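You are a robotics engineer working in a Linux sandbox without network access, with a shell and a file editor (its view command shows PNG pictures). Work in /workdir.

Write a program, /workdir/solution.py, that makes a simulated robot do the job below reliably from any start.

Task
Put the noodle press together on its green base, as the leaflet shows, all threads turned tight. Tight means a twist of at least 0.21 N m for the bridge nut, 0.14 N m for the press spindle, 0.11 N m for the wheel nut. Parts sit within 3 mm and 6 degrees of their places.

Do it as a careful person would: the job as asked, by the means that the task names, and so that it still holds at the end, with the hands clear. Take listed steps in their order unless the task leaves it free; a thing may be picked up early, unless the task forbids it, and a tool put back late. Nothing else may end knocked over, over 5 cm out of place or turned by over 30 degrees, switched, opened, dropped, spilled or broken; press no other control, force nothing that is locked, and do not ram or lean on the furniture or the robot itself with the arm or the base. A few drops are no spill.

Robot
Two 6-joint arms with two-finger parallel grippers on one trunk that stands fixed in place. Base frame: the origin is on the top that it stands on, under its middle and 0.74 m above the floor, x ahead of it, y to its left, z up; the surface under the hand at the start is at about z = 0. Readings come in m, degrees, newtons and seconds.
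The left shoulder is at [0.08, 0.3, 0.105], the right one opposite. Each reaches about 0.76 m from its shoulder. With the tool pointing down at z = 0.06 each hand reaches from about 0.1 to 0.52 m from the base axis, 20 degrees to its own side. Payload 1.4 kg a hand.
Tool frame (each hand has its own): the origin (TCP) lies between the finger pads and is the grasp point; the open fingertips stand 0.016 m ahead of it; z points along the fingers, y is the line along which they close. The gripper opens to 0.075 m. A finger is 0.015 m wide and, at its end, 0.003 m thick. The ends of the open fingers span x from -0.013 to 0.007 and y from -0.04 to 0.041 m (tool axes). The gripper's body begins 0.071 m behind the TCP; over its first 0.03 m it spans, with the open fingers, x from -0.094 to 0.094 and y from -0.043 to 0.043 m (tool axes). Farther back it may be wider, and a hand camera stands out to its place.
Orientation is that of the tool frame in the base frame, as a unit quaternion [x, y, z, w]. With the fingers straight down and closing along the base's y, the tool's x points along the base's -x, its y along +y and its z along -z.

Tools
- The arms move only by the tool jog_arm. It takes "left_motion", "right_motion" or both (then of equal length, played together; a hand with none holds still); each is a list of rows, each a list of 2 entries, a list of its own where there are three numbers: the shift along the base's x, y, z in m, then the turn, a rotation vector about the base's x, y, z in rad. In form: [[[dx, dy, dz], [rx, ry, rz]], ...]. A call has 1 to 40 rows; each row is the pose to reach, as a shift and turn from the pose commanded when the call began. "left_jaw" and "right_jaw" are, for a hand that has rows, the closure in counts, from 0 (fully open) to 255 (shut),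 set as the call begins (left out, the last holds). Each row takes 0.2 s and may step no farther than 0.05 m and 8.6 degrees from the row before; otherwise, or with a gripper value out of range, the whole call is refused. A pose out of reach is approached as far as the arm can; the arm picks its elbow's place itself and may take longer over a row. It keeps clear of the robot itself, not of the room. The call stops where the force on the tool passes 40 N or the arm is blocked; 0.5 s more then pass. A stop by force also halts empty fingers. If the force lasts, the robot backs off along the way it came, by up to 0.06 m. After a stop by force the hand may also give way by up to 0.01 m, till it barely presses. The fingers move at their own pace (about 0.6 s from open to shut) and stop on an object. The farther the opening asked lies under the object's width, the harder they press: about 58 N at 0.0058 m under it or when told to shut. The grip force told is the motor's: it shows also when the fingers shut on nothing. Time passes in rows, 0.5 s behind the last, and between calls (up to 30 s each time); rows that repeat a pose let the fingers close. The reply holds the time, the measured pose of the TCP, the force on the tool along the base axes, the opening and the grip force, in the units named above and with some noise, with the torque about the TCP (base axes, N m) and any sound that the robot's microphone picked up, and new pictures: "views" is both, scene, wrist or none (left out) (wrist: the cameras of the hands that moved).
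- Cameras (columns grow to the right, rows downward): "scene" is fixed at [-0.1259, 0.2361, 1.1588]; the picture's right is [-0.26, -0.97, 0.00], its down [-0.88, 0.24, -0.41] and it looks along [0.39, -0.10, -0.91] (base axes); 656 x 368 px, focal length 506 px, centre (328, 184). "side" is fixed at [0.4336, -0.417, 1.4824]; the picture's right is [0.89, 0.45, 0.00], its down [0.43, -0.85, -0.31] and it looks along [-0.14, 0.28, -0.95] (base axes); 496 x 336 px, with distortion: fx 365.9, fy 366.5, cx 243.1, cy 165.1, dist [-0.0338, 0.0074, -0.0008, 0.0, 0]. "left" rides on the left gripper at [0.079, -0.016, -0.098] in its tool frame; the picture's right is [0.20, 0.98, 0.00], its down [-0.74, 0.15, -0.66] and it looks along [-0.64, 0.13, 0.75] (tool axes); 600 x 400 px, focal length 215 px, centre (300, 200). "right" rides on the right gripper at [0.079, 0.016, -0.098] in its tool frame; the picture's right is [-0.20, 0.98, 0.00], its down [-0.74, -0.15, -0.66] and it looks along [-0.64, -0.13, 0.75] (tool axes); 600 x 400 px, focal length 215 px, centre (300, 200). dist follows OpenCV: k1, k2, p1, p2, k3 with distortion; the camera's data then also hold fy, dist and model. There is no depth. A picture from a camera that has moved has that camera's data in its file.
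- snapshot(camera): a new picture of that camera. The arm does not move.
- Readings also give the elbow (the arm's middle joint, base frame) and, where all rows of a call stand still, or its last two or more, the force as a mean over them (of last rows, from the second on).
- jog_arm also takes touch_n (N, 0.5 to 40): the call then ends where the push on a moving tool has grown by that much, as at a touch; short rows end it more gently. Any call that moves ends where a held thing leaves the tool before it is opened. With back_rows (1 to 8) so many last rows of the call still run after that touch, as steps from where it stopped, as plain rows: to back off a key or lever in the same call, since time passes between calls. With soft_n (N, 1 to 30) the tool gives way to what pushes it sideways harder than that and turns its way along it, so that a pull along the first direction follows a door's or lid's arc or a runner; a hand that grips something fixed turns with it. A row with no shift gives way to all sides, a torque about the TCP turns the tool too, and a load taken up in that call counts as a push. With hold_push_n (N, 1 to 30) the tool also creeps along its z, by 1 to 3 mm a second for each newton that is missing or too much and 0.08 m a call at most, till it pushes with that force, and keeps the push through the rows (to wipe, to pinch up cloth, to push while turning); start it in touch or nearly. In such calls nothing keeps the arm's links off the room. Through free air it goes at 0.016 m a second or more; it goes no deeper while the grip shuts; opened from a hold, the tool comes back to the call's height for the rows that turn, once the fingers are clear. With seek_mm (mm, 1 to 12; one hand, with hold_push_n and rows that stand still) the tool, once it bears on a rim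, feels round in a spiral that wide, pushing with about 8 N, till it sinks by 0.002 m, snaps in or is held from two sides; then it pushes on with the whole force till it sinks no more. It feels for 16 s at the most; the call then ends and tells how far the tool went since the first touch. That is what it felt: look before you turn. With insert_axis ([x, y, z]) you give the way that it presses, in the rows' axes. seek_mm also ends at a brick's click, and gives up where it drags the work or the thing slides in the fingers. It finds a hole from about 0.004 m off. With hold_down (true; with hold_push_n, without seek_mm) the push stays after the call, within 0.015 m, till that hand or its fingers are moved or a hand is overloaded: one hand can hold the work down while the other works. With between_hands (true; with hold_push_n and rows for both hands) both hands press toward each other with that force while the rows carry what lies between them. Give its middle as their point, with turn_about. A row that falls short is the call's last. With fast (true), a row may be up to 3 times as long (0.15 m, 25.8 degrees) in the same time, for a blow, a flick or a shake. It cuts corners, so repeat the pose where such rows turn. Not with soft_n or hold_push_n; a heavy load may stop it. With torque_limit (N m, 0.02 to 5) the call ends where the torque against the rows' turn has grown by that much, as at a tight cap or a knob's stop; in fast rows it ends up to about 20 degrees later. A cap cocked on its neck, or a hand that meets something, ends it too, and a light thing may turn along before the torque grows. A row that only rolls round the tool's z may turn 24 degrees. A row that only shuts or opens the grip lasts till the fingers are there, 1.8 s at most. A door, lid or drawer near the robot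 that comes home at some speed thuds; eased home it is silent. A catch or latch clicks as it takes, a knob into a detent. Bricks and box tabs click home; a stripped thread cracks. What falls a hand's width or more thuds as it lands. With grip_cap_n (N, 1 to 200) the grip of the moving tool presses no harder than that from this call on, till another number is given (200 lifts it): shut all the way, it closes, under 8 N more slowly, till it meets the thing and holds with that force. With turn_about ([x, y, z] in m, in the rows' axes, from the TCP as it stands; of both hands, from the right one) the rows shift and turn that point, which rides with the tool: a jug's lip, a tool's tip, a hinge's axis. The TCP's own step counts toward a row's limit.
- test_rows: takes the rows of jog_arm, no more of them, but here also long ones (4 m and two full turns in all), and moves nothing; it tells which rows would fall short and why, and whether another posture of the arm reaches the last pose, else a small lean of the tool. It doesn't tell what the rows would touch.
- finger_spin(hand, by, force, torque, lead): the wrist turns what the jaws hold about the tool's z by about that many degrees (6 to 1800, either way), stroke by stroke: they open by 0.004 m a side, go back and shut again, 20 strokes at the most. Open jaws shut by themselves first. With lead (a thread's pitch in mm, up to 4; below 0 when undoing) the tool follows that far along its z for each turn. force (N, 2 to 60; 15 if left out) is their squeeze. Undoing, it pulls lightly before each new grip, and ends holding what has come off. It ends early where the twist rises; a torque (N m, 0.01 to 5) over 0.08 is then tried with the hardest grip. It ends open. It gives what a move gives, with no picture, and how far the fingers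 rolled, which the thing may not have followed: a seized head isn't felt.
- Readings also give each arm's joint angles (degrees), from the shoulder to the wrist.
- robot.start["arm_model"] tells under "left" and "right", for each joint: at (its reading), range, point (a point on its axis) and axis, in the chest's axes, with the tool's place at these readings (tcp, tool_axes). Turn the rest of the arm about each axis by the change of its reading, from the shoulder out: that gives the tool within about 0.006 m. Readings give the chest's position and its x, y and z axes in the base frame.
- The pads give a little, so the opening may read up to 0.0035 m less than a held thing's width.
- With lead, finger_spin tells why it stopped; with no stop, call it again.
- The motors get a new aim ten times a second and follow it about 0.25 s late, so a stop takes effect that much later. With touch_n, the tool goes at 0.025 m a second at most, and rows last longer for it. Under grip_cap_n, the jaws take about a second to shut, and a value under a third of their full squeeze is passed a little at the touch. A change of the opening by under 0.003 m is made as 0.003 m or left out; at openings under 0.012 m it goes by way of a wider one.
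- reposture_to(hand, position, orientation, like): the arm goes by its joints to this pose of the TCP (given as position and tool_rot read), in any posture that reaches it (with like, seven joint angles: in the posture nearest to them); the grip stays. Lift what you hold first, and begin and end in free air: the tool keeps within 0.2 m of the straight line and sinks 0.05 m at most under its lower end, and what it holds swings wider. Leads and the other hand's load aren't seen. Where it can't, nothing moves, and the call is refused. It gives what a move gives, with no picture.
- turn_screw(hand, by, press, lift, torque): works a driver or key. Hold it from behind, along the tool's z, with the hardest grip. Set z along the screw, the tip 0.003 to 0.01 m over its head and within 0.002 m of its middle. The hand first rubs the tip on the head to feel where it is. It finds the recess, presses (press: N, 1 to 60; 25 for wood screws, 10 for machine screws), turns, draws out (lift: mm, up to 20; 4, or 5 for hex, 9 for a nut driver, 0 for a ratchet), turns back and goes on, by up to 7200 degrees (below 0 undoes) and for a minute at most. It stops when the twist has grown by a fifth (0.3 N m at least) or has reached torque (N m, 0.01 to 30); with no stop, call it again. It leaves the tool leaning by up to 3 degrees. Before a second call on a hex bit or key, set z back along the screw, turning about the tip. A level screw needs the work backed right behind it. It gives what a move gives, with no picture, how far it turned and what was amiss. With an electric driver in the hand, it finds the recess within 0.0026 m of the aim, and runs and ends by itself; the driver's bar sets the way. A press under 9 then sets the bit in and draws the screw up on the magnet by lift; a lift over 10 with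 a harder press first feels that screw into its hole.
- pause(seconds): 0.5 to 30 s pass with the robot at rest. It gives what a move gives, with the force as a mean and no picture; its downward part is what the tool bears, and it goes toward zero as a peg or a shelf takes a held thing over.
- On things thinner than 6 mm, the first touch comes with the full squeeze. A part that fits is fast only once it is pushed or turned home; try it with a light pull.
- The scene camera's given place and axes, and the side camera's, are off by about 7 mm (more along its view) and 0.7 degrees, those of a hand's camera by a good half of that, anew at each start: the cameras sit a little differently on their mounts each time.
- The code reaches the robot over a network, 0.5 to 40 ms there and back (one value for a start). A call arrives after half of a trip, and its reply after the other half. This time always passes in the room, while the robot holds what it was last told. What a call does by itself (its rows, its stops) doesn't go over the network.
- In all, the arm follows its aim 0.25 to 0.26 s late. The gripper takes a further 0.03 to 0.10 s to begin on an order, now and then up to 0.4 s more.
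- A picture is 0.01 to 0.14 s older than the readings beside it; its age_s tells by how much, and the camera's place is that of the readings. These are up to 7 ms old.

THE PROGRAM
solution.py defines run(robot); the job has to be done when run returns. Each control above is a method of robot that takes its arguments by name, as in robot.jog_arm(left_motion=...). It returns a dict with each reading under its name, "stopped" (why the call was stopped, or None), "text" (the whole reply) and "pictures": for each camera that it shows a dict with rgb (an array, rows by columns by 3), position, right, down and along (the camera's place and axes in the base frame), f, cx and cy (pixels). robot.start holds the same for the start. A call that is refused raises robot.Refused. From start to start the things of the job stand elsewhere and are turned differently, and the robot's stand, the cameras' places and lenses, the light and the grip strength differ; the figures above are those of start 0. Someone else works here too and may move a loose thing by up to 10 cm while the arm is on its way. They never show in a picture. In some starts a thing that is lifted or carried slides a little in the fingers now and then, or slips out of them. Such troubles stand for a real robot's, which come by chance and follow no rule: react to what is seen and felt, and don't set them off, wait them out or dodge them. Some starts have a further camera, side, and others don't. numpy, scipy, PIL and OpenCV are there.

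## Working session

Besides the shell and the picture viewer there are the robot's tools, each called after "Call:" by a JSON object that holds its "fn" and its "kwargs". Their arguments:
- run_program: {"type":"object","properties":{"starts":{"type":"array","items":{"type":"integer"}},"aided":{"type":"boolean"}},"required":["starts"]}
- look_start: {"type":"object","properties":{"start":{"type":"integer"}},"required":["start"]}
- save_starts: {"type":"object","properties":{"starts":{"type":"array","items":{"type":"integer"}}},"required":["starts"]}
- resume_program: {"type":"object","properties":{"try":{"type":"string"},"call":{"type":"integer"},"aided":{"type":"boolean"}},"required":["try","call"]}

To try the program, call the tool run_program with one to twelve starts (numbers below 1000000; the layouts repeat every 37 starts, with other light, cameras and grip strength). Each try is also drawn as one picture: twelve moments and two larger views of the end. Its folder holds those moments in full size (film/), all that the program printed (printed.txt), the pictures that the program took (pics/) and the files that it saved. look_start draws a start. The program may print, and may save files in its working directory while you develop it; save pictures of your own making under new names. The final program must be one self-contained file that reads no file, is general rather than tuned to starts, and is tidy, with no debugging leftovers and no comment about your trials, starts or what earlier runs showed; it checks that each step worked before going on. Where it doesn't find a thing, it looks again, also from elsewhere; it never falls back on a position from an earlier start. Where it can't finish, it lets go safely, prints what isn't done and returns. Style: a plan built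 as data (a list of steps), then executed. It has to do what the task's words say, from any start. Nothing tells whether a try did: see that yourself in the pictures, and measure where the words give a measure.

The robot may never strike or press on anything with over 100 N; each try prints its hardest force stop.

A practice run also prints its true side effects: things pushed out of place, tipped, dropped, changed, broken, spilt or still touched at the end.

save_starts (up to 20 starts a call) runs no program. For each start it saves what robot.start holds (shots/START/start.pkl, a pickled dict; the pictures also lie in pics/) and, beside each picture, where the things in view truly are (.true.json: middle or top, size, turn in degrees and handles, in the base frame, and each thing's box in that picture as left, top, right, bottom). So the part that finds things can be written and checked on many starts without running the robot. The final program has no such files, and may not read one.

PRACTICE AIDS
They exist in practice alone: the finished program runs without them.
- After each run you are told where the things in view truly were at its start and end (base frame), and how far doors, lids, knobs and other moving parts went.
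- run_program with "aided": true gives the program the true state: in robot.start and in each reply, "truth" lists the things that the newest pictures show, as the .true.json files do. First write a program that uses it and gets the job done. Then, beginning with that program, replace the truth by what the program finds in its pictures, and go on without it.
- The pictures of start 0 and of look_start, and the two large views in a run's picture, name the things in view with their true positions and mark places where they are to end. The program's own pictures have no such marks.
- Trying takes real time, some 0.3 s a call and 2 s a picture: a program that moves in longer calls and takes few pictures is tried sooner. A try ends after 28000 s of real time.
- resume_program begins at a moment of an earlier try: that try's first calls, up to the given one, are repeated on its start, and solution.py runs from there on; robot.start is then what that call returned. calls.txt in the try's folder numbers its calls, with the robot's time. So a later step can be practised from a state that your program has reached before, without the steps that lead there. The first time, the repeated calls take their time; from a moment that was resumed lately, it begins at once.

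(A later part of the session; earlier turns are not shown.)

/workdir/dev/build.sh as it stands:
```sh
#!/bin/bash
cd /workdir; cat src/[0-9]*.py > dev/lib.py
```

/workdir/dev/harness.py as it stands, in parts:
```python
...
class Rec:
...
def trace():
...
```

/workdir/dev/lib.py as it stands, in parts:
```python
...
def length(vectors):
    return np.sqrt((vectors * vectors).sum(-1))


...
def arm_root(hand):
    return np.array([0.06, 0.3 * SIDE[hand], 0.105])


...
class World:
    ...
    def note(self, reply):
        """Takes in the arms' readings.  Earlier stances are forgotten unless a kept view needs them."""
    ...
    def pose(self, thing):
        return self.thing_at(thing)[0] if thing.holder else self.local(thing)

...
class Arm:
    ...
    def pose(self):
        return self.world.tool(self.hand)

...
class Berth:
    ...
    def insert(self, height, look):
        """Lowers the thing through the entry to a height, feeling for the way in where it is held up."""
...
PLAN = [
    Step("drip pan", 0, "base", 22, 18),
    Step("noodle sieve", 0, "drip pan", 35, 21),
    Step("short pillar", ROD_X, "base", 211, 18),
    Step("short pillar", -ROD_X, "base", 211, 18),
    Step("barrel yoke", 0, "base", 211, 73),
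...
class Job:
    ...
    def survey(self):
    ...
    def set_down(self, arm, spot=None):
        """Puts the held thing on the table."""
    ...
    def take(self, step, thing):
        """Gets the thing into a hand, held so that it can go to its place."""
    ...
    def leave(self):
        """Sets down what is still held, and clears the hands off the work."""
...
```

```bash
cd /workdir; cat src/00_head.py src/50_motion.py; cat dev/exp.py dev/harness.py
```

```text
"""Assembles the noodle press on its green base.

The hand cameras find the parts and, from the same pictures, calibrate the arms.  Each step
of PLAN is then planned (hand, grip, way), carried out and checked by sight and by feel.
"""
import re
from collections import namedtuple
from contextlib import suppress
from dataclasses import dataclass
from functools import lru_cache, partial
from itertools import compress, product

import cv2
import numpy as np
from scipy.linalg import cho_factor, cho_solve
from scipy.ndimage import gaussian_filter1d, maximum_filter1d
from scipy.spatial.transform import Rotation

MM = 0.001
DEG = np.pi / 180
UP = np.array([0.0, 0.0, 1.0])




# ---------------------------------------------------------------- free space and ways through it

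class Trouble(Exception):
    """Something did not go as planned."""


class BadGrip(Trouble):
    """The thing has to be held differently."""


AMPLE = 0.04


@lru_cache(None)
def body_balls(kind):
    """Points all through a thing, as balls without size."""
    points = []
    for piece in SHAPES[kind]:
        if piece.half:
            section = list(product(*(np.linspace(-half, half, int(half / 0.008) + 2) for half in piece.half)))
        else:
            section = [radius * np.array([np.cos(angle), np.sin(angle)]) for radius in np.arange(piece.radius, 0, -0.018)
                       for angle in np.linspace(0, 2 * np.pi, int(radius / 0.003) + 5, endpoint=False)]
        heights = np.linspace(piece.low, piece.high, int((piece.high - piece.low) / 0.02) + 2)
        points += [(*spot, height, 0) for spot in section for height in heights]
    return np.array(points)


def gaps_between(balls, others):
    """Distances between the surfaces of each ball and each other ball."""
    first, second = balls[..., :3], np.swapaxes(others[..., :3], -1, -2)
    square = (first**2).sum(-1, keepdims=True) - 2 * first @ second + (second**2).sum(-2, keepdims=True)
    return np.sqrt(np.maximum(square, 0)) - balls[..., 3:] - others[..., None, :, 3]


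class Space:
    """The room that one arm has, with its jaws at some opening and perhaps a load (kind, pose in the tool)."""

    def __init__(self, world, hand, opening, load=None, without=(), other_q=None):
        self.hand, self.error, other = hand, world.belief["arm", hand], OTHER[hand]
        self.carried = hand_balls(hand, opening)
        self.fingers = slice(len(self.carried) - 2 * len(FINGER_BALLS), len(self.carried))
        if load:
            self.carried = np.vstack([self.carried, place_balls(load[1], body_balls(load[0]))])
        things = [(thing.kind, world.pose(thing)) for thing in world.things if thing.holder != hand and thing not in without]
        self.obstacles = [(SHAPES[kind], inverse(pose)) for kind, pose in things]
        self.bounds = np.float32([place_balls(pose, np.r_[bounding_ball(kind)][None])[0] for kind, pose in things])
        links = true_links(other, world.stances[other].q if other_q is None else other_q, world.belief["arm", other])
        moving = np.concatenate([arm_balls(links), place_balls(links[-1], HAND_HULL)], -2).reshape(-1, 4)
        self.robot = np.float32(np.vstack([MAST_BALLS, foot_balls(hand), foot_balls(other), moving]))

    def joints(self, poses):
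        return true_joints(self.hand, poses, self.error)

    def room(self, q):
        """For rows of joint angles, the least distance to anything (AMPLE at most)."""
        if len(q) > 400:
            return np.concatenate([self.room(q[i:i + 400]) for i in range(0, len(q), 400)])
        links = true_links(self.hand, q, self.error)
        arm, carried = np.float32(arm_balls(links)), np.float32(place_balls(links[-1], self.carried))
        balls = np.concatenate([carried, arm[:, 3:]], 1).reshape(-1, 4)
        gaps = np.minimum(balls[:, 2] - balls[:, 3], gaps_between(balls, self.robot).min(-1))
        for (pieces, into), near in zip(self.obstacles, gaps_between(self.bounds, balls) < AMPLE):
            if near.any():
                local = carry(into, balls[near, :3])
                gaps[near] = np.min([gaps[near]] + [piece_distance(piece, local) - balls[near, 3] for piece in pieces], 0)
        gaps = gaps.reshape(len(q), len(self.carried) + arm.shape[1] - 3) - 3 * MM
        gaps[:, self.fingers] += 7 * MM
        own = gaps_between(carried[:, ::2], arm[:, :11]).min((1, 2))
        wrist_out = carry(inverse(links[0]), links[4][:, None, :3, 3])[:, 0, 0] - 0.05
        return np.min([gaps.min(1), own, wrist_out], 0).clip(None, AMPLE)

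    def ease(self, poses):
        """For tool poses: 1 where they are comfortable, 0 or less where they can't be taken."""
        q = self.joints(poses.reshape(-1, 4, 4))
        ease = np.minimum((joint_leeway(q) - 2.5 * DEG) / (6 * DEG), ramp(q[:, 2], 27 * DEG, 50 * DEG))
        ease[ease > 0] = np.minimum(ease[ease > 0], (self.room(q[ease > 0]) - 2 * MM) / (4 * MM))
        return ease.reshape(poses.shape[:-2])

    def way(self, start, goal):
        """Postures between which the arm can move straight in its joints."""
        ends = np.array([start, goal])
        rooms, random = self.room(ends), np.random.default_rng(0)
        for margin, tries in ((0.025, 120), (0.014, 400), (0.007, 1200)):

            def reach(first, last):
                q = np.linspace(first, last, int(joint_travel(last - first) / margin) + 2)
                wanted = np.minimum(margin, (rooms - 1.5 * MM + 0.15 * joint_travel(q[:, None] - ends)).min(1))
                for i in range(0, len(q), 16):
                    blocked = np.flatnonzero(self.room(q[i:i + 16]) < wanted[i:i + 16])
                    if len(blocked):
                        return q[max(i + blocked[0] - 2, 0)]
                return last

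            way = connect(start, goal, reach, tries, random)
            if way:
                return shorten(way, reach)
        raise Trouble("there is no free way for the arm")


def joint_travel(change):
    """About how far any point of the arm moves for a change of its joints."""
    return length(change * [0.5, 0.5, 0.45, 0.27, 0.2, 0.14])


def connect(start, goal, reach, tries, random):
    """Grows a tree of postures from either end till they meet."""
    if reach(start, goal) is goal:
        return [start, goal]
    trees = [[start]], [[goal]]

    def grow(tree, target):
        branch = tree[joint_travel(np.array([branch[-1] for branch in tree]) - target).argmin()]
        end = reach(branch[-1], target)
        if joint_travel(end - branch[-1]) > 0:
            tree.append(branch + [end])
        return end

    for attempt in range(tries):
        own, other = trees[attempt % 2], trees[1 - attempt % 2]
        upward = np.array([0, -0.5, -0.3, 0, 0, 0]) + random.normal(size=6) * [0.4, 0.3, 0.3, 0.4, 0.4, 0.6]
        target = own[random.integers(len(own))][-1] + random.uniform(0.1, 1) * upward
        end = grow(own, np.clip(target, JOINT_LOW + 4 * DEG, JOINT_HIGH - 4 * DEG))
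        if own[-1][-1] is end and grow(other, end) is end:
            return trees[0][-1] + trees[1][-1][-2::-1]
    return None


def shorten(way, reach):
    for _ in range(2 if len(way) > 2 else 0):
        rest = [q for first, last in zip(way, way[1:]) for q in np.linspace(first, last, 4)[1:]]
        way = way[:1]
        while rest:
            farthest = next((i for i in range(len(rest) - 1, 0, -1) if reach(way[-1], rest[i]) is rest[i]), 0)
            way, rest = way + [rest[farthest]], rest[farthest + 1:]
    return way


# ---------------------------------------------------------------- moving an arm

def paced(hand, q, speed):
    """Rows along a finely given path that start and end gently."""
    poses = tool_pose(hand, q)
    steps = step_between(poses[:-1], poses[1:])
    rows = np.max([length(steps[:, :3]) / 0.045, length(steps[:, 3:]) / (8 * DEG),
                   np.abs(np.diff(q, axis=0)).max(1) / (12 * DEG)], 0) / speed
    done = np.r_[0, np.cumsum(rows + 1e-9)]
    shares = np.r_[0.3, 0.7, np.ones(int(done[-1])), 0.6, 0.25] if done[-1] > 0.4 else np.ones(1)
    return np.array([np.interp(np.cumsum(shares) / shares.sum() * done[-1], done, joint) for joint in q.T]).T


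class Arm:
    """Moves one arm in true coordinates.  Its aim is the posture it would have if nothing held it back."""

    def __init__(self, robot, world, hand):
        self.robot, self.world, self.hand = robot, world, hand
        self.aim, self.reply, self.held, self.hold = self.q, robot.start, None, None

    @property
    def q(self):
        return self.world.stances[self.hand].q

    @property
    def opening(self):
        return self.world.stances[self.hand].opening

    @property
    def pose(self):
        return self.world.tool(self.hand)

    @property
    def aimed_pose(self):
        return self.world.arm_at(self.hand, self.aim + self.world.belief[self.world.stances[self.hand]])[0]

    def joints(self, poses):
        belief = self.world.belief
        return true_joints(self.hand, poses, belief["arm", self.hand]) - belief[self.world.stances[self.hand]]

    def space(self, without=()):
        load = self.held and (self.held.kind, self.world.local(self.held))
        return Space(self.world, self.hand, self.opening, load, without)

    def strain(self, q, push):
        """How far beyond each posture the soft joints must aim for the tool to push down with that force."""
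        slopes = [(tool_pose(self.hand, q + step) - tool_pose(self.hand, q))[:, 2, 3] for step in np.eye(6) * 1e-4]
        return -push * 1e4 * np.transpose(slopes) / JOINT_STIFFNESS

    def follow(self, q, pressing=False, push=0.0, opening=None, **options):
        """Runs through postures, one a row; tells whether it came to their end."""
        if opening is not None:
            options[self.hand + "_jaw"] = int(np.clip(round(255 * (1 - opening / FULL_OPENING)), 0, 255))
        q = q + self.strain(q, push) if push else q
        while len(q):
            rows = step_between(tool_pose(self.hand, self.aim), tool_pose(self.hand, q[:40]))
            count = np.r_[length(rows[:, 3:]) > 140 * DEG, True].argmax()
            options[self.hand + "_motion"] = rows[:count].reshape(-1, 2, 3).tolist()
            self.reply = self.robot.jog_arm(**options)
            self.world.note(self.reply)
            whole = not self.reply["stopped"] and "out of reach" not in self.reply["text"]
            self.aim, q = q[count - 1] if whole and (pressing or count < len(q)) else self.q, q[count:]
            if self.held and (self.opening < 0.25 * self.hold.width or "left the tool" in self.reply["text"]):
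                self.world.lose(self.held)
                self.held, self.aim = None, self.q
                raise Trouble("it slipped out of the fingers")
            if not whole:
                return False
        return True

    def glide(self, pose, speed=0.6, **options):
        """Moves the tool in a straight line."""
        start = self.aimed_pose
        q = self.joints(nudged(start, np.linspace(0, 1, 30)[:, None] * step_between(start, pose)))
        return self.follow(paced(self.hand, q, speed), **options)

    def nudge(self, step):
        """Shifts and turns the aim of a tool that may be touching something."""
        return self.glide(nudged(self.aimed_pose, step), 0.35, pressing=True)

    def ease_off(self):
        """Takes back a downward push of unknown size."""
        start = self.pose[2, 3]
        for _ in range(8):
            if self.read("force")[2] < 2 or self.pose[2, 3] > start + 0.002:
                return
            self.glide(shift(z=0.006) @ self.pose)

    def travel(self, goal, **options):
        """Moves to a posture round whatever is in the way."""
        way = self.space().way(self.aim, goal)
        rows = [paced(self.hand, np.linspace(first, last, 40), 0.8 if self.held else 1.0) for first, last in zip(way, way[1:])]
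        if not self.follow(np.vstack(rows), **options):
            raise Trouble("the arm was stopped on its way")

    def settle(self, pose, within=0.7 * MM, tries=4):
        """Makes up for the joints' friction till the tool is at the pose; tells how far off it stays."""
        for _ in range(tries):
            miss = step_between(self.pose, pose)
            if length(miss[:3] * [1, 1, 0.6]) < within and length(miss[3:]) < 0.7 * DEG:
                break
            self.glide(pose)
        return length((self.pose - pose)[:3, 3])

    def stay(self, rows=1, **options):
        return self.follow(np.tile(self.aim, (rows, 1)), **{"pressing": True, **options})

    def release(self):
        """Stops pressing, then opens the jaws."""
        self.follow(self.q[None], pressing=True)
        if self.held:
            self.world.hand_over(self.held, None, spread_of(1, 1))
        self.held = None
        self.stay(opening=self.hold.opening, pressing=False)

    def read(self, name):
        return np.array(self.reply[f"{self.hand}_{name}"])
from harness import *
@guarded
def whole(robot):
    trace();lib.run(Rec(robot));note('END')
class Seat: pass
import pickle, sys, os, time, io, traceback
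import lib
from lib import *
np.set_printoptions(suppress=True,linewidth=200)
Job.wanted=None;Job.views=[]
class Rec:
    def __init__(s,robot,n=0): s.robot=robot;s.n=n;s.log=[];s.start=robot.start;s.Refused=robot.Refused;s.truth=robot.start.get('truth');s.last=robot.start
    def __getattr__(s,name):
        if name.startswith('__'): raise AttributeError(name)
        def call(**k):
            t=time.time();r=getattr(s.robot,name)(**k);s.n+=1;r['wall']=(t,time.time()-t)
            if r.get('pictures') and 'truth' in r: s.truth=r['truth']
            if 'time' in r: s.last=r
            if name=='jog_arm' and extra(r) and not r['pictures']: note(s.n,'!!',extra(r)[:200])
            with open('log.pkl','ab') as f: pickle.dump((s.n,name,k,{a:b for a,b in r.items() if a!='pictures'}),f)
            return r
        return call
class P(pickle.Pickler):
    def persistent_id(s,o): return 'robot' if isinstance(o,Rec) or (isinstance(o,type) and o.__name__=='Refused') else None
class U(pickle.Unpickler):
    robot=None
    def persistent_load(s,i): return s.robot
def dump(o,f):
    with open(f,'wb') as g: P(g).dump(o)
def undump(f,robot=None):
    u=U(open(f,'rb'));u.robot=robot;return u.load()
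def readlog(d):
    f=open(f'/workdir/runs/{d}/log.pkl','rb');o=[]
    while True:
        try:o.append(pickle.load(f))
        except EOFError: return o
def note(*a):
    with open('notes.txt','a') as f: print(*a,file=f)
def mm(v): return (np.asarray(v)*1000).round(1)
def six(s): return np.r_[s[:3]*1000,s[3:]/DEG].round(1)
def slim(v):
    import copy
    u=copy.copy(v);u.white=np.float32(v.raw.reshape(-1,3).max(0)/v.rgb.reshape(-1,3).max(0));u.rgb=u.open=None;return u
def fat(w,v):
    v.develop(v.white);v.mask_gripper(w.mount(v.camera) if v.camera in SIDE else None);return v
def dumpviews(s,views,name):
    k=s.world.kept,getattr(s,'views',[]);s.world.kept=s.views=[];dump((s,[slim(v) for v in views]),name);s.world.kept,s.views=k
def loadviews(f):
    j,V=undump(f);return j,[fat(j.world,v) for v in V]
def wrap_method(cls,name,after=None,before=None):
    old=getattr(cls,name)
    def new(s,*a,**k):
        if before: before(s,*a)
        r=old(s,*a,**k)
        if after: after(s,r,*a)
        return r
    setattr(cls,name,new)
def say(b,tag):
    arm=b.arm;r=arm.reply;h=arm.hand
    note(arm.robot.n,tag,mm(b.offset),round(b.swung/DEG),r[h+'_force'],r[h+'_torque'][2],mm(r[h+'_gripper_width']),r[h+'_finger_force'])
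def tilt(hold): return round(np.degrees(np.arccos(-hold.pose[2,2]))*-np.sign(hold.pose[2,0]+1e-9))
def trace():
    lib.print=lambda *a:note('TROUBLE',*a)
    old=Job.study
    def study(s,views):
        n=s.robot.n;dumpviews(s,views,f'look{n:04d}.pkl');f=getattr(s,'focus',None);b=f and s.world.local(f);A={t:(t.anchor,s.world.local(t)) for t in s.world.things}
        r=old(s,views);M=[(t.kind,mm((s.world.local(t)-A[t][1])[:2,3]).tolist()) for t in A if t is not f and length((s.world.local(t)-A[t][1])[:3,3])>0.006]
        note(n,'look',''.join(v.camera[0] for v in views),'sup %.2f'%r.get(f,-1),'base %.2f'%r.get(s.world.the('base'),-1),f and six(step_between(b,s.world.local(f))),'ALT' if f and A[f][0] is not f.anchor else '',*(['OTHERS',M] if M else []))
        return r
    Job.study=study
    om=lib.map_table
    def mt(w,V):
        j=Job.__new__(Job);j.world=w;dumpviews(j,V,'survey.pkl');return om(w,V)
    lib.map_table=mt
    wrap_method(Job,'survey',lambda s,r:(note('lost',[t.kind for t in s.world.things if t.lost]),save(s,'survey')))
    wrap_method(Job,'do',lambda s,r,step:(note('PLACED',step.kind,[t for t in tr(s,step.kind) if t[2][0]>0.01]),save(s,'done %d'%PLAN.index(step))),lambda s,step:note('STEP',PLAN.index(step),step.kind))
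    for m in ('take','fit','screw'): wrap_method(Job,m,None,lambda s,step,thing,*a:setattr(s,'focus',thing))
    wrap_method(Job,'screw',None,lambda s,*a:save(s,'screw'))
    wrap_method(Job,'find',lambda s,r,t:note(s.robot.n,'FOUND',s.world.pose(t)[:3,3].round(3),s.world.pose(t)[2,2].round(1),tr(s,t.kind)),lambda s,t:(note(s.robot.n,'FIND'),save(s,'find')))
    wrap_method(Job,'pick',lambda s,r,t,x:save(s,'picked %.1f'%mm(s.arms[x.hand].opening)),lambda s,t,x:note(s.robot.n,'choose',x.hand,tilt(x.hold),'' if x.goal is None else x.goal[:2,3].round(2)))
    wrap_method(Berth,'insert',lambda b,r,*a:say(b,'inserted'))
    wrap_method(Berth,'key',lambda b,r:say(b,'keyed'))
    wrap_method(Berth,'start_thread',lambda b,r:say(b,'pulled'))
    wrap_method(Berth,'tighten',lambda b,r,*a:say(b,'TIGHT %.0f'%(r/DEG)),lambda b,*a:note('stroke',b.arm.hand,tilt(b.arm.hold),round(b.stroke/DEG)))
    wrap_method(Berth,'swing',lambda b,r,a,e,*x:a==0 and -e<b.stroke and note(b.arm.robot.n,'twist %.2f'%b.arm.read('torque')[2],b.arm.read('finger_force')))
    wrap_method(Berth,'feel',lambda b,r:say(b,'FELT %s'%mm(b.heights)),lambda b:say(b,'FEEL %s'%mm(b.heights)))
    wrap_method(Berth,'withdraw',lambda b,r:say(b,'WITHDRAWN %s'%r))
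    wrap_method(Job,'tow',None,lambda s,t,x:note(s.robot.n,'TOW',x.hand,s.world.pose(t)[:2,3].round(3),x.goal[:2,3].round(3)))
    wrap_method(Job,'find_on_base',lambda s,r,st,t:note(s.robot.n,'ON BASE',not t.lost,t.fitted,s.world.pose(t)[:3,3].round(3),tr(s,t.kind)))
    ob=lib.follow_base
    def fb(w,*a): r=ob(w,*a);note('BASE SOUGHT',mm(r),w.pose(w.the('base'))[:2,3].round(3));return r
    lib.follow_base=fb
def save(job,tag):
    k=job.views;job.views=[];dump(job,f'state{job.robot.n:04d}.pkl');job.views=k;note(job.robot.n,'STATE',tag,'t=%.0f'%job.robot.last['time'])
def resume(robot,d,n):
    r=Rec(robot,n);job=undump(f'/workdir/runs/{d}/state{n:04d}.pkl',r);job.mishaps=Trouble,robot.Refused,np.linalg.LinAlgError;trace();return job
def tr(job,kind):
    return [(t['centre'],t['tilt'],t['foot_top_z']) for t in (job.robot.truth or []) if t['name']==kind]
def extra(r):
    return ' | '.join(l for l in r['text'].split('\n') if not l.startswith(('time','left_','right_','chest','left joints','right joints')))
def guarded(f):
    def run(robot):
        try: f(robot)
        except Exception: note(traceback.format_exc()[-900:])
    return run
```

```bash
cd /workdir; cat > solution.py <<'E'
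import sys; sys.path.insert(0,'/workdir/dev')
from exp import *
@guarded
def run(robot):
    trace();job=Job(Rec(robot));job.survey();s=int(os.getcwd().split('start')[-1])%37;w=job.world
    for i in {27:[15],34:[16],14:[14],28:[14],33:[16,14]}[s]:
        step=PLAN[i]._replace(on='base');note('STEP',i,step.kind)
        thing=min([t for t in w.things if t.kind==step.kind],key=lambda t:length(w.pose(t)[:3,3]-arm_root('right')));job.wanted=thing
        for k in range(3):
            try:
                if not thing.holder: job.take(step,thing)
                note('TAKEN');job.set_down(job.arms[thing.holder]);break
            except Trouble as t: note('TROUBLE',t)
    job.leave();note('END')
E
bash dev/build.sh
```

```text
(no output)
```

Call:
{"fn": "run_program", "kwargs": {"starts": [27,34,14,28], "aided": true}}

```text
start 27: the program ran to its end; ended at 179 s after 83 calls; force stops 0; side effects: none; picture: runs/020_start27/film.png
truly, at the start (base frame, m): drip pan middle [0.317, 0.37, 0.009], turned 139.0 degrees; noodle sieve middle [0.469, 0.537, 0.013], turned -122.0 degrees; barrel yoke middle [0.646, 0.322, 0.008], turned -136.0 degrees; noodle die middle [0.475, -0.023, 0.007], turned 67.0 degrees; dough barrel middle [0.419, -0.252, 0.03], turned 36.0 degrees; wooden plunger middle [0.102, 0.027, 0.04], turned 49.0 degrees; thrust pad middle [0.326, -0.011, 0.009], turned 3.0 degrees; press bridge middle [0.677, 0.183, 0.012], turned -138.0 degrees; short pillar middle [0.382, 0.276, 0.028], turned -125.0 degrees; tall pillar middle [0.236, 0.003, 0.05], turned -135.0 degrees; short pillar middle [0.027, -0.093, 0.028], turned -135.0 degrees; tall pillar middle [0.375, -0.121, 0.05], turned -122.0 degrees; hand wheel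 middle [0.808, 0.445, 0.006], turned -168.0 degrees; bridge nut middle [0.183, -0.083, 0.01], turned 134.0 degrees; bridge nut middle [0.338, -0.242, 0.01], turned 142.0 degrees; press spindle middle [0.52, 0.035, 0.013], turned 83.0 degrees
truly, at the end (base frame, m): drip pan middle [0.317, 0.37, 0.009], turned 139.0 degrees; noodle sieve middle [0.469, 0.537, 0.013], turned -122.0 degrees; barrel yoke middle [0.646, 0.322, 0.008], turned -136.0 degrees; noodle die middle [0.475, -0.023, 0.007], turned 67.0 degrees; dough barrel middle [0.419, -0.252, 0.03], turned 36.0 degrees; wooden plunger middle [0.102, 0.027, 0.04], turned 49.0 degrees; thrust pad middle [0.326, -0.011, 0.009], turned 3.0 degrees; press bridge middle [0.677, 0.183, 0.012], turned -138.0 degrees; short pillar middle [0.382, 0.276, 0.028], turned -125.0 degrees; tall pillar middle [0.236, 0.003, 0.05], turned -135.0 degrees; short pillar middle [0.027, -0.093, 0.028], turned -135.0 degrees; tall pillar middle [0.375, -0.121, 0.05], turned -122.0 degrees; hand wheel middle [0.218, 0.119, 0.006], turned 89.0 degrees; bridge nut middle [0.183, -0.083, 0.01], turned 134.0 degrees; bridge nut middle [0.338, -0.242, 0.01], turned 142.0 degrees; press spindle middle [0.52, 0.035, 0.013], turned 83.0 degrees

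start 34: the program ran to its end; ended at 103 s after 61 calls; force stops 0; side effects: none; picture: runs/020_start34/film.png
truly, at the start (base frame, m): drip pan middle [0.197, 0.046, 0.009], turned -97.0 degrees; noodle sieve middle [0.267, 0.283, 0.013], turned 85.0 degrees; barrel yoke middle [0.399, 0.211, 0.008], turned 89.0 degrees; noodle die middle [0.291, -0.227, 0.007], turned -154.0 degrees; dough barrel middle [0.534, -0.519, 0.03], turned 56.0 degrees; wooden plunger middle [0.179, -0.295, 0.04], turned 178.0 degrees; thrust pad middle [0.387, -0.565, 0.009], turned -101.0 degrees; press bridge middle [0.557, 0.299, 0.012], turned 168.0 degrees; short pillar middle [0.226, -0.509, 0.028], turned 148.0 degrees; tall pillar middle [0.514, -0.2, 0.05], turned -107.0 degrees; short pillar middle [0.443, -0.237, 0.028], turned 7.0 degrees; tall pillar middle [0.329, -0.354, 0.05], turned -124.0 degrees; hand wheel middle [0.542, 0.463, 0.006], turned 31.0 degrees; bridge nut middle [0.394, -0.387, 0.01], turned 23.0 degrees; bridge nut middle [0.238, -0.1, 0.01], turned -78.0 degrees; press spindle middle [0.498, -0.32, 0.013], turned 166.0 degrees
truly, at the end (base frame, m): drip pan middle [0.197, 0.046, 0.009], turned -97.0 degrees; noodle sieve middle [0.267, 0.283, 0.013], turned 85.0 degrees; barrel yoke middle [0.399, 0.211, 0.008], turned 89.0 degrees; noodle die middle [0.291, -0.227, 0.007], turned -154.0 degrees; dough barrel middle [0.534, -0.519, 0.03], turned 56.0 degrees; wooden plunger middle [0.179, -0.295, 0.04], turned 178.0 degrees; thrust pad middle [0.387, -0.565, 0.009], turned -101.0 degrees; press bridge middle [0.557, 0.299, 0.012], turned 168.0 degrees; short pillar middle [0.226, -0.509, 0.028], turned 148.0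 degrees; tall pillar middle [0.514, -0.2, 0.05], turned -107.0 degrees; short pillar middle [0.443, -0.237, 0.028], turned 7.0 degrees; tall pillar middle [0.329, -0.354, 0.05], turned -124.0 degrees; hand wheel middle [0.542, 0.463, 0.006], turned 31.0 degrees; bridge nut middle [0.394, -0.387, 0.01], turned 23.0 degrees; bridge nut middle [0.238, -0.1, 0.01], turned -78.0 degrees; press spindle middle [0.498, -0.32, 0.013], turned 166.0 degrees

start 14: the program ran to its end; ended at 316 s after 131 calls; force stops 0; side effects: none; picture: runs/020_start14/film.png
truly, at the start (base frame, m): drip pan middle [0.193, -0.058, 0.009], turned 24.0 degrees; noodle sieve middle [0.169, 0.143, 0.013], turned 39.0 degrees; barrel yoke middle [0.205, 0.334, 0.008], turned 78.0 degrees; noodle die middle [0.281, -0.199, 0.007], turned 29.0 degrees; dough barrel middle [0.508, -0.091, 0.03], turned -99.0 degrees; wooden plunger middle [0.211, -0.293, 0.04], turned 11.0 degrees; thrust pad middle [0.501, -0.256, 0.009], turned -124.0 degrees; press bridge middle [0.504, 0.121, 0.012], turned -89.0 degrees; short pillar middle [0.419, -0.417, 0.028], turned 135.0 degrees; tall pillar middle [0.394, -0.18, 0.05], turned -62.0 degrees; short pillar middle [0.511, -0.417, 0.028], turned 106.0 degrees; tall pillar middle [0.437, -0.259, 0.05], turned -53.0 degrees; hand wheel middle [0.378, 0.402, 0.006], turned 126.0 degrees; bridge nut middle [0.34, -0.377, 0.01], turned 41.0 degrees; bridge nut middle [0.505, -0.185, 0.01], turned -34.0 degrees; press spindle middle [0.591, -0.359, 0.013], turned -131.0 degrees
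truly, at the end (base frame, m): drip pan middle [0.193, -0.058, 0.009], turned 24.0 degrees; noodle sieve middle [0.169, 0.143, 0.013], turned 39.0 degrees; barrel yoke middle [0.205, 0.334, 0.008], turned 78.0 degrees; noodle die middle [0.281, -0.199, 0.007], turned 29.0 degrees; dough barrel middle [0.508, -0.091, 0.03], turned -99.0 degrees; wooden plunger middle [0.211, -0.293, 0.04], turned 11.0 degrees; thrust pad middle [0.501, -0.256, 0.009], turned -124.0 degrees; press bridge middle [0.504, 0.121, 0.012], turned -89.0 degrees; short pillar middle [0.419, -0.417, 0.028], turned 135.0 degrees; tall pillar middle [0.394, -0.18, 0.05], turned -62.0 degrees; short pillar middle [0.511, -0.417, 0.028], turned 106.0 degrees; tall pillar middle [0.437, -0.259, 0.05], turned -53.0 degrees; hand wheel middle [0.378, 0.402, 0.006], turned 126.0 degrees; bridge nut middle [0.34, -0.377, 0.01], turned 41.0 degrees; bridge nut middle [0.505, -0.185, 0.01], turned -34.0 degrees; press spindle middle [0.591, -0.359, 0.013], turned -131.0 degrees

start 28: the program ran to its end; ended at 212 s after 97 calls; force stops 0; side effects: none; picture: runs/020_start28/film.png
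truly, at the start (base frame, m): drip pan middle [0.176, 0.219, 0.009], turned -10.0 degrees; noodle sieve middle [0.216, 0.411, 0.013], turned 86.0 degrees; barrel yoke middle [0.406, 0.295, 0.008], turned -109.0 degrees; noodle die middle [0.212, -0.446, 0.007], turned -20.0 degrees; dough barrel middle [0.189, -0.168, 0.03], turned -131.0 degrees; wooden plunger middle [0.506, -0.069, 0.04], turned -172.0 degrees; thrust pad middle [0.242, -0.308, 0.009], turned 5.0 degrees; press bridge middle [0.547, 0.387, 0.012], turned 120.0 degrees; short pillar middle [0.472, 0.117, 0.028], turned -112.0 degrees; tall pillar middle [0.444, -0.13, 0.05], turned -76.0 degrees; short pillar middle [0.338, -0.109, 0.028], turned -160.0 degrees; tall pillar middle [0.385, -0.143, 0.05], turned -111.0 degrees; hand wheel middle [0.372, 0.605, 0.006], turned 109.0 degrees; bridge nut middle [0.426, -0.439, 0.01], turned -124.0 degrees; bridge nut middle [0.497, -0.18, 0.01], turned 58.0 degrees; press spindle middle [0.496, 0.021, 0.013], turned 41.0 degrees
truly, at the end (base frame, m): drip pan middle [0.176, 0.219, 0.009], turned -10.0 degrees; noodle sieve middle [0.216, 0.411, 0.013], turned 86.0 degrees; barrel yoke middle [0.406, 0.295, 0.008], turned -109.0 degrees; noodle die middle [0.212, -0.446, 0.007], turned -20.0 degrees; dough barrel middle [0.189, -0.168, 0.03], turned -131.0 degrees; wooden plunger middle [0.506, -0.069, 0.04], turned -172.0 degrees; thrust pad middle [0.242, -0.308, 0.009], turned 5.0 degrees; press bridge middle [0.547, 0.387, 0.012], turned 120.0 degrees; short pillar middle [0.472, 0.117, 0.028], turned -112.0 degrees; tall pillar middle [0.444, -0.13, 0.05], turned -76.0 degrees; short pillar middle [0.338, -0.109, 0.028], turned -160.0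 degrees; tall pillar middle [0.385, -0.143, 0.05], turned -111.0 degrees; hand wheel middle [0.372, 0.605, 0.006], turned 109.0 degrees; bridge nut middle [0.426, -0.439, 0.01], turned -124.0 degrees; bridge nut middle [0.497, -0.18, 0.01], turned 58.0 degrees; press spindle middle [0.221, 0.08, 0.013], turned -30.0 degrees
```

```bash
cd /workdir; for d in runs/020_*; do echo == $d; cut -c1-170 $d/notes.txt | grep -v " look "; done
```

```text
== runs/020_start14
lost []
37 STATE survey t=73
STEP 14 press spindle
37 choose right 132 [0.32 0.21]
TROUBLE it isn't where it was
43 FIND
43 STATE find t=113
TROUBLE it is nowhere to be seen
84 FIND
84 STATE find t=199
124 FOUND [ 0.569 -0.384  0.013] -0.0 [([0.591, -0.359, 0.013], 90, [0.0, 0.026])]
124 choose right 132 [0.32 0.21]
TROUBLE it isn't where it was
END
== runs/020_start27
lost []
37 STATE survey t=73
STEP 15 hand wheel
37 TOW left [0.81  0.446] [0.696 0.485]
52 FIND
52 STATE find t=122
54 FOUND [0.685 0.475 0.   ] 1.0 [([0.684, 0.474, 0.006], 0, [0.0, 0.012])]
54 choose left 42 
TROUBLE it isn't where it was
58 choose left 42 
68 STATE picked 6.6 t=146
TAKEN
END
== runs/020_start28
lost []
37 STATE survey t=73
STEP 14 press spindle
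37 choose right -60 [0.24 0.11]
46 STATE picked 25.0 t=119
64 FIND
64 STATE find t=147
67 FOUND [0.247 0.109 0.013] -0.0 [([0.23, 0.078, 0.013], 90, [-0.005, 0.031])]
67 choose left 65 
77 STATE picked 25.0 t=174
TAKEN
END
== runs/020_start34
lost []
37 STATE survey t=73
STEP 16 wheel nut
TROUBLE neither hand can take it
TROUBLE neither hand can take it
TROUBLE neither hand can take it
END
```

```bash
cd /workdir; for d in runs/020_start14 runs/020_start28 runs/020_start27; do echo == $d; cut -c1-170 $d/notes.txt ; done; cat dev/why.py dev/lk.py dev/zoom.py
```

```text
== runs/020_start14
lost []
37 STATE survey t=73
STEP 14 press spindle
37 choose right 132 [0.32 0.21]
40 look r sup 0.51 base -1.00 [-1.1  0.8  0.  -0.   0.  -1.7] ALT
42 look r sup -1.00 base -1.00 [ 0. -0.  0.  0. -0. -0.] 
TROUBLE it isn't where it was
43 FIND
43 STATE find t=113
46 look r sup -1.00 base -1.00 [-0.1 -0.  -0.  -0.   0.  -0. ] 
49 look l sup -1.00 base 0.85 [-0. -0. -0. -0.  0. -0.] 
TROUBLE it is nowhere to be seen
84 FIND
84 STATE find t=199
86 look r sup -1.00 base -1.00 [-0.  0. -0. -0.  0. -0.] 
89 look l sup -1.00 base 0.80 [-0. -0. -0. -0.  0.  0.] 
124 FOUND [ 0.569 -0.384  0.013] -0.0 [([0.591, -0.359, 0.013], 90, [0.0, 0.026])]
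124 choose right 132 [0.32 0.21]
127 look r sup 0.48 base -1.00 [-2.1  1.5 -0.  -0.   0.  -3.8] ALT
129 look r sup -1.00 base -1.00 [ 0.  0.  0.  0. -0. -0.] 
TROUBLE it isn't where it was
END
== runs/020_start28
lost []
37 STATE survey t=73
STEP 14 press spindle
37 choose right -60 [0.24 0.11]
40 look r sup 0.64 base 0.81 [ 0.3 -1.   0.   0.  -0.  -1.9] ALT
42 look r sup 0.60 base 0.82 [-0.4  1.3  0.  -0.   0.   2.4] ALT
46 look r sup 0.83 base 0.79 [ 0.4  0.4  0.2 -0.4  0.5 -0.6] 
46 STATE picked 25.0 t=119
49 look lr sup 0.69 base 0.64 [ 0.8 -0.1  0.2  0.1 -0.2  0. ] 
51 look lr sup 0.67 base 0.59 [ 0.  -0.1  0.2  0.   0.   0.2] 
63 look lr sup 0.17 base 0.66 [0. 0. 0. 0. 0. 0.] 
64 FIND
64 STATE find t=147
67 look l sup -1.00 base 0.81 [0. 0. 0. 0. 0. 0.] 
67 FOUND [0.247 0.109 0.013] -0.0 [([0.23, 0.078, 0.013], 90, [-0.005, 0.031])]
67 choose left 65 
71 look l sup 0.67 base 0.73 [-0.4 -0.8 -0.   0.  -0.   0.1] ALT
73 look l sup 0.56 base 0.70 [ 0.2 -0.2  0.   0.  -0.  -0. ] ALT
77 look l sup 0.77 base 0.71 [ 1.1 -0.1 -2.1 -0.6  2.6 -0.9] 
77 STATE picked 25.0 t=174
TAKEN
81 look lr sup 0.69 base 0.67 [-0.7  0.   1.5  0.1 -1.4 -0.1] 
83 look lr sup 0.70 base 0.70 [-0.6  0.4  1.1 -0.9 -2.   0.5] ALT
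92 look lr sup 0.70 base 0.68 [-0.6 -0.  -0.   0.  -0.   0.3] ALT
END
== runs/020_start27
lost []
37 STATE survey t=73
STEP 15 hand wheel
37 TOW left [0.81  0.446] [0.696 0.485]
40 look l sup 0.99 base -1.00 [ 0.2  0.   0.   0.  -0.   0. ] ALT
42 look l sup 0.97 base -1.00 [-0.2  0.1 -0.  -0.   0.  -1.2] ALT
52 FIND
52 STATE find t=122
54 look l sup -1.00 base 0.73 [0. 0. 0. 0. 0. 0.] 
54 FOUND [0.685 0.475 0.   ] 1.0 [([0.684, 0.474, 0.006], 0, [0.0, 0.012])]
54 choose left 42 
57 look l sup 0.97 base -1.00 [ 1.  -0.3  0.   0.  -0.  10.8] ALT
TROUBLE it isn't where it was
58 choose left 42 
61 look l sup 0.84 base -1.00 [ 0.9 -0.3  0.   0.  -0.   0.3] ALT
63 look l sup 0.86 base -1.00 [-0.6  0.1  0.   0.   0.   1.9] ALT
68 look l sup 0.87 base -1.00 [ 0.2 -0.1 -0.8 -0.2  0.3 -0.7] 
68 STATE picked 6.6 t=146
TAKEN
71 look lr sup 0.96 base 0.82 [ 1.3 -0.   0.8 -0.6 -0.9 -0.1] 
73 look lr sup 0.92 base 0.83 [ 0.1 -0.   0.4 -0.1 -0.6  0.3] 
79 look lr sup 0.85 base 0.83 [-0.6 -0.4  0.  -0.  -0.  -2.5] ALT
END
from plans import *
def why(j,kind,regular=False):
    w=j.world;th=[t for t in w.things if t.kind==kind and not t.fitted][0];c=Chooser(w,th);now=w.pose(th);m=middle_of(kind,now)
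    print(kind,m.round(3),'axis',now[:3,2].round(2),[(t.kind,round(length((middle_of(t.kind,w.pose(t))-m)[:2])*1000)) for t in w.things if t is not th and length((middle_of(t.kind,w.pose(t))-m)[:2])<0.13],'room',mm(c.room_at(now)))
    out=[]
    for hand,hold in (c.options if regular else c.tows):
        T=now@symmetries(kind)@hold.pose;T=T[(abs(T[:,2,1])<(0.15 if hold.width else 2))&(T[:,2,2]<0)];sp=c.spaces[hand,hold.opening]
        for t in T:
            q=sp.joints(shift(z=np.array([0,.05]))@t if regular else t@shift(z=np.array([0,-.05])))
            if joint_leeway(q).min()>-20*DEG: out.append((min(joint_leeway(q).min()/DEG,sp.room(q).min()*1000),hand[0],round(np.degrees(np.arccos(-t[2,2]))),(joint_leeway(q)/DEG).round().tolist(),mm(sp.room(q)).round().tolist()))
    print('  ',*[o[1:] for o in sorted(out)[::-1][:5]])
if __name__=='__main__':
  for a in sys.argv[1:]:
    s,k=a.split(':');j=make(int(s));w=j.world
    for st in PLAN:
        if k in st.kind: break
        th=[t for t in w.things if t.kind==st.kind and not t.fitted][0];w.put(th,j.seat_pose(st),spread_of(1,1));th.fitted=True
    print(s,end=' ');why(j,st.kind)
# lk.py scale cols run:n ...   replays looks and draws them; crop option via env C=x0,y0,x1,y1
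import sys; sys.path.insert(0,'/workdir/dev')
from harness import *
from tv import draw,grid
def replay(d,n):
    j,V=loadviews(f'/workdir/runs/{d}/look{int(n.rstrip("+")):04d}.pkl');w=j.world;v=V[n.count('+')]
    j.study(V);return w,v,[w.match(v,t,o) for t,o in w.outlines(v,w.things).items()]
def items(args):
    for a in args:
        if ':' in a: d,a=a.split(':');d=d.replace('.','_start')
        yield d,a
if __name__=='__main__':
    ims=[];sc=float(sys.argv[1]);C=[int(float(x)*sc) for x in os.environ.get('C','0,0,600,400').split(',')]
    for d,n in items(sys.argv[3:]):
        w,v,ms=replay(d,n)
        if os.environ.get('RAW'): w.things=[];ms=[]
        im=np.ascontiguousarray(draw(w,v,ms,sc,False)[C[1]:C[3],C[0]:C[2]]);cv2.putText(im,d[9:]+':'+n,(4,14),0,.5,(0,255,255));ims.append(im)
    cv2.imwrite('/workdir/v/a.png',grid(ims,int(sys.argv[2])))
# zoom.py size cols kind run:n ...  crops round a thing; kind may be changed by =kind ; env RAW
from lk import *
ims=[];S=int(sys.argv[1])
for a in sys.argv[3:]:
    if a[0]=='=': kind,*at=a[1:].split('@');continue
    if ':' in a: d,a=a.split(':');d=d.replace('.','_start')
    w,v,ms=replay(d,a);C=inverse(w.camera_at(v)[0])
    t=min([t for t in w.things if kind in t.kind],key=lambda t:length((C@w.pose(t))[:3,3]))
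    P=np.vstack([piece_corners(p) for p in SHAPES[t.kind]])
    if at: x,y,z,r=np.array(at[0].split(','),float)*MM;P=np.array([x,y,z])+r*np.r_[np.eye(3),-np.eye(3)]
    p=v.size-v.project(carry(C@w.pose(t),P));mid=(p.min(0)+p.max(0))/2;k=min(S/np.ptp(p,axis=0).max()/1.15,8)
    if os.environ.get('RAW'): w.things=[];ms=[]
    im=draw(w,v,ms,k,False);im=cv2.warpAffine(im,np.array([[1,0,round(S/2-k*mid[0])],[0,1.,round(S/2-k*mid[1])]]),(S,S));cv2.putText(im,a,(4,14),0,.5,(0,255,255));ims.append(im)
cv2.imwrite('/workdir/v/a.png',grid(ims,int(sys.argv[2])))
```

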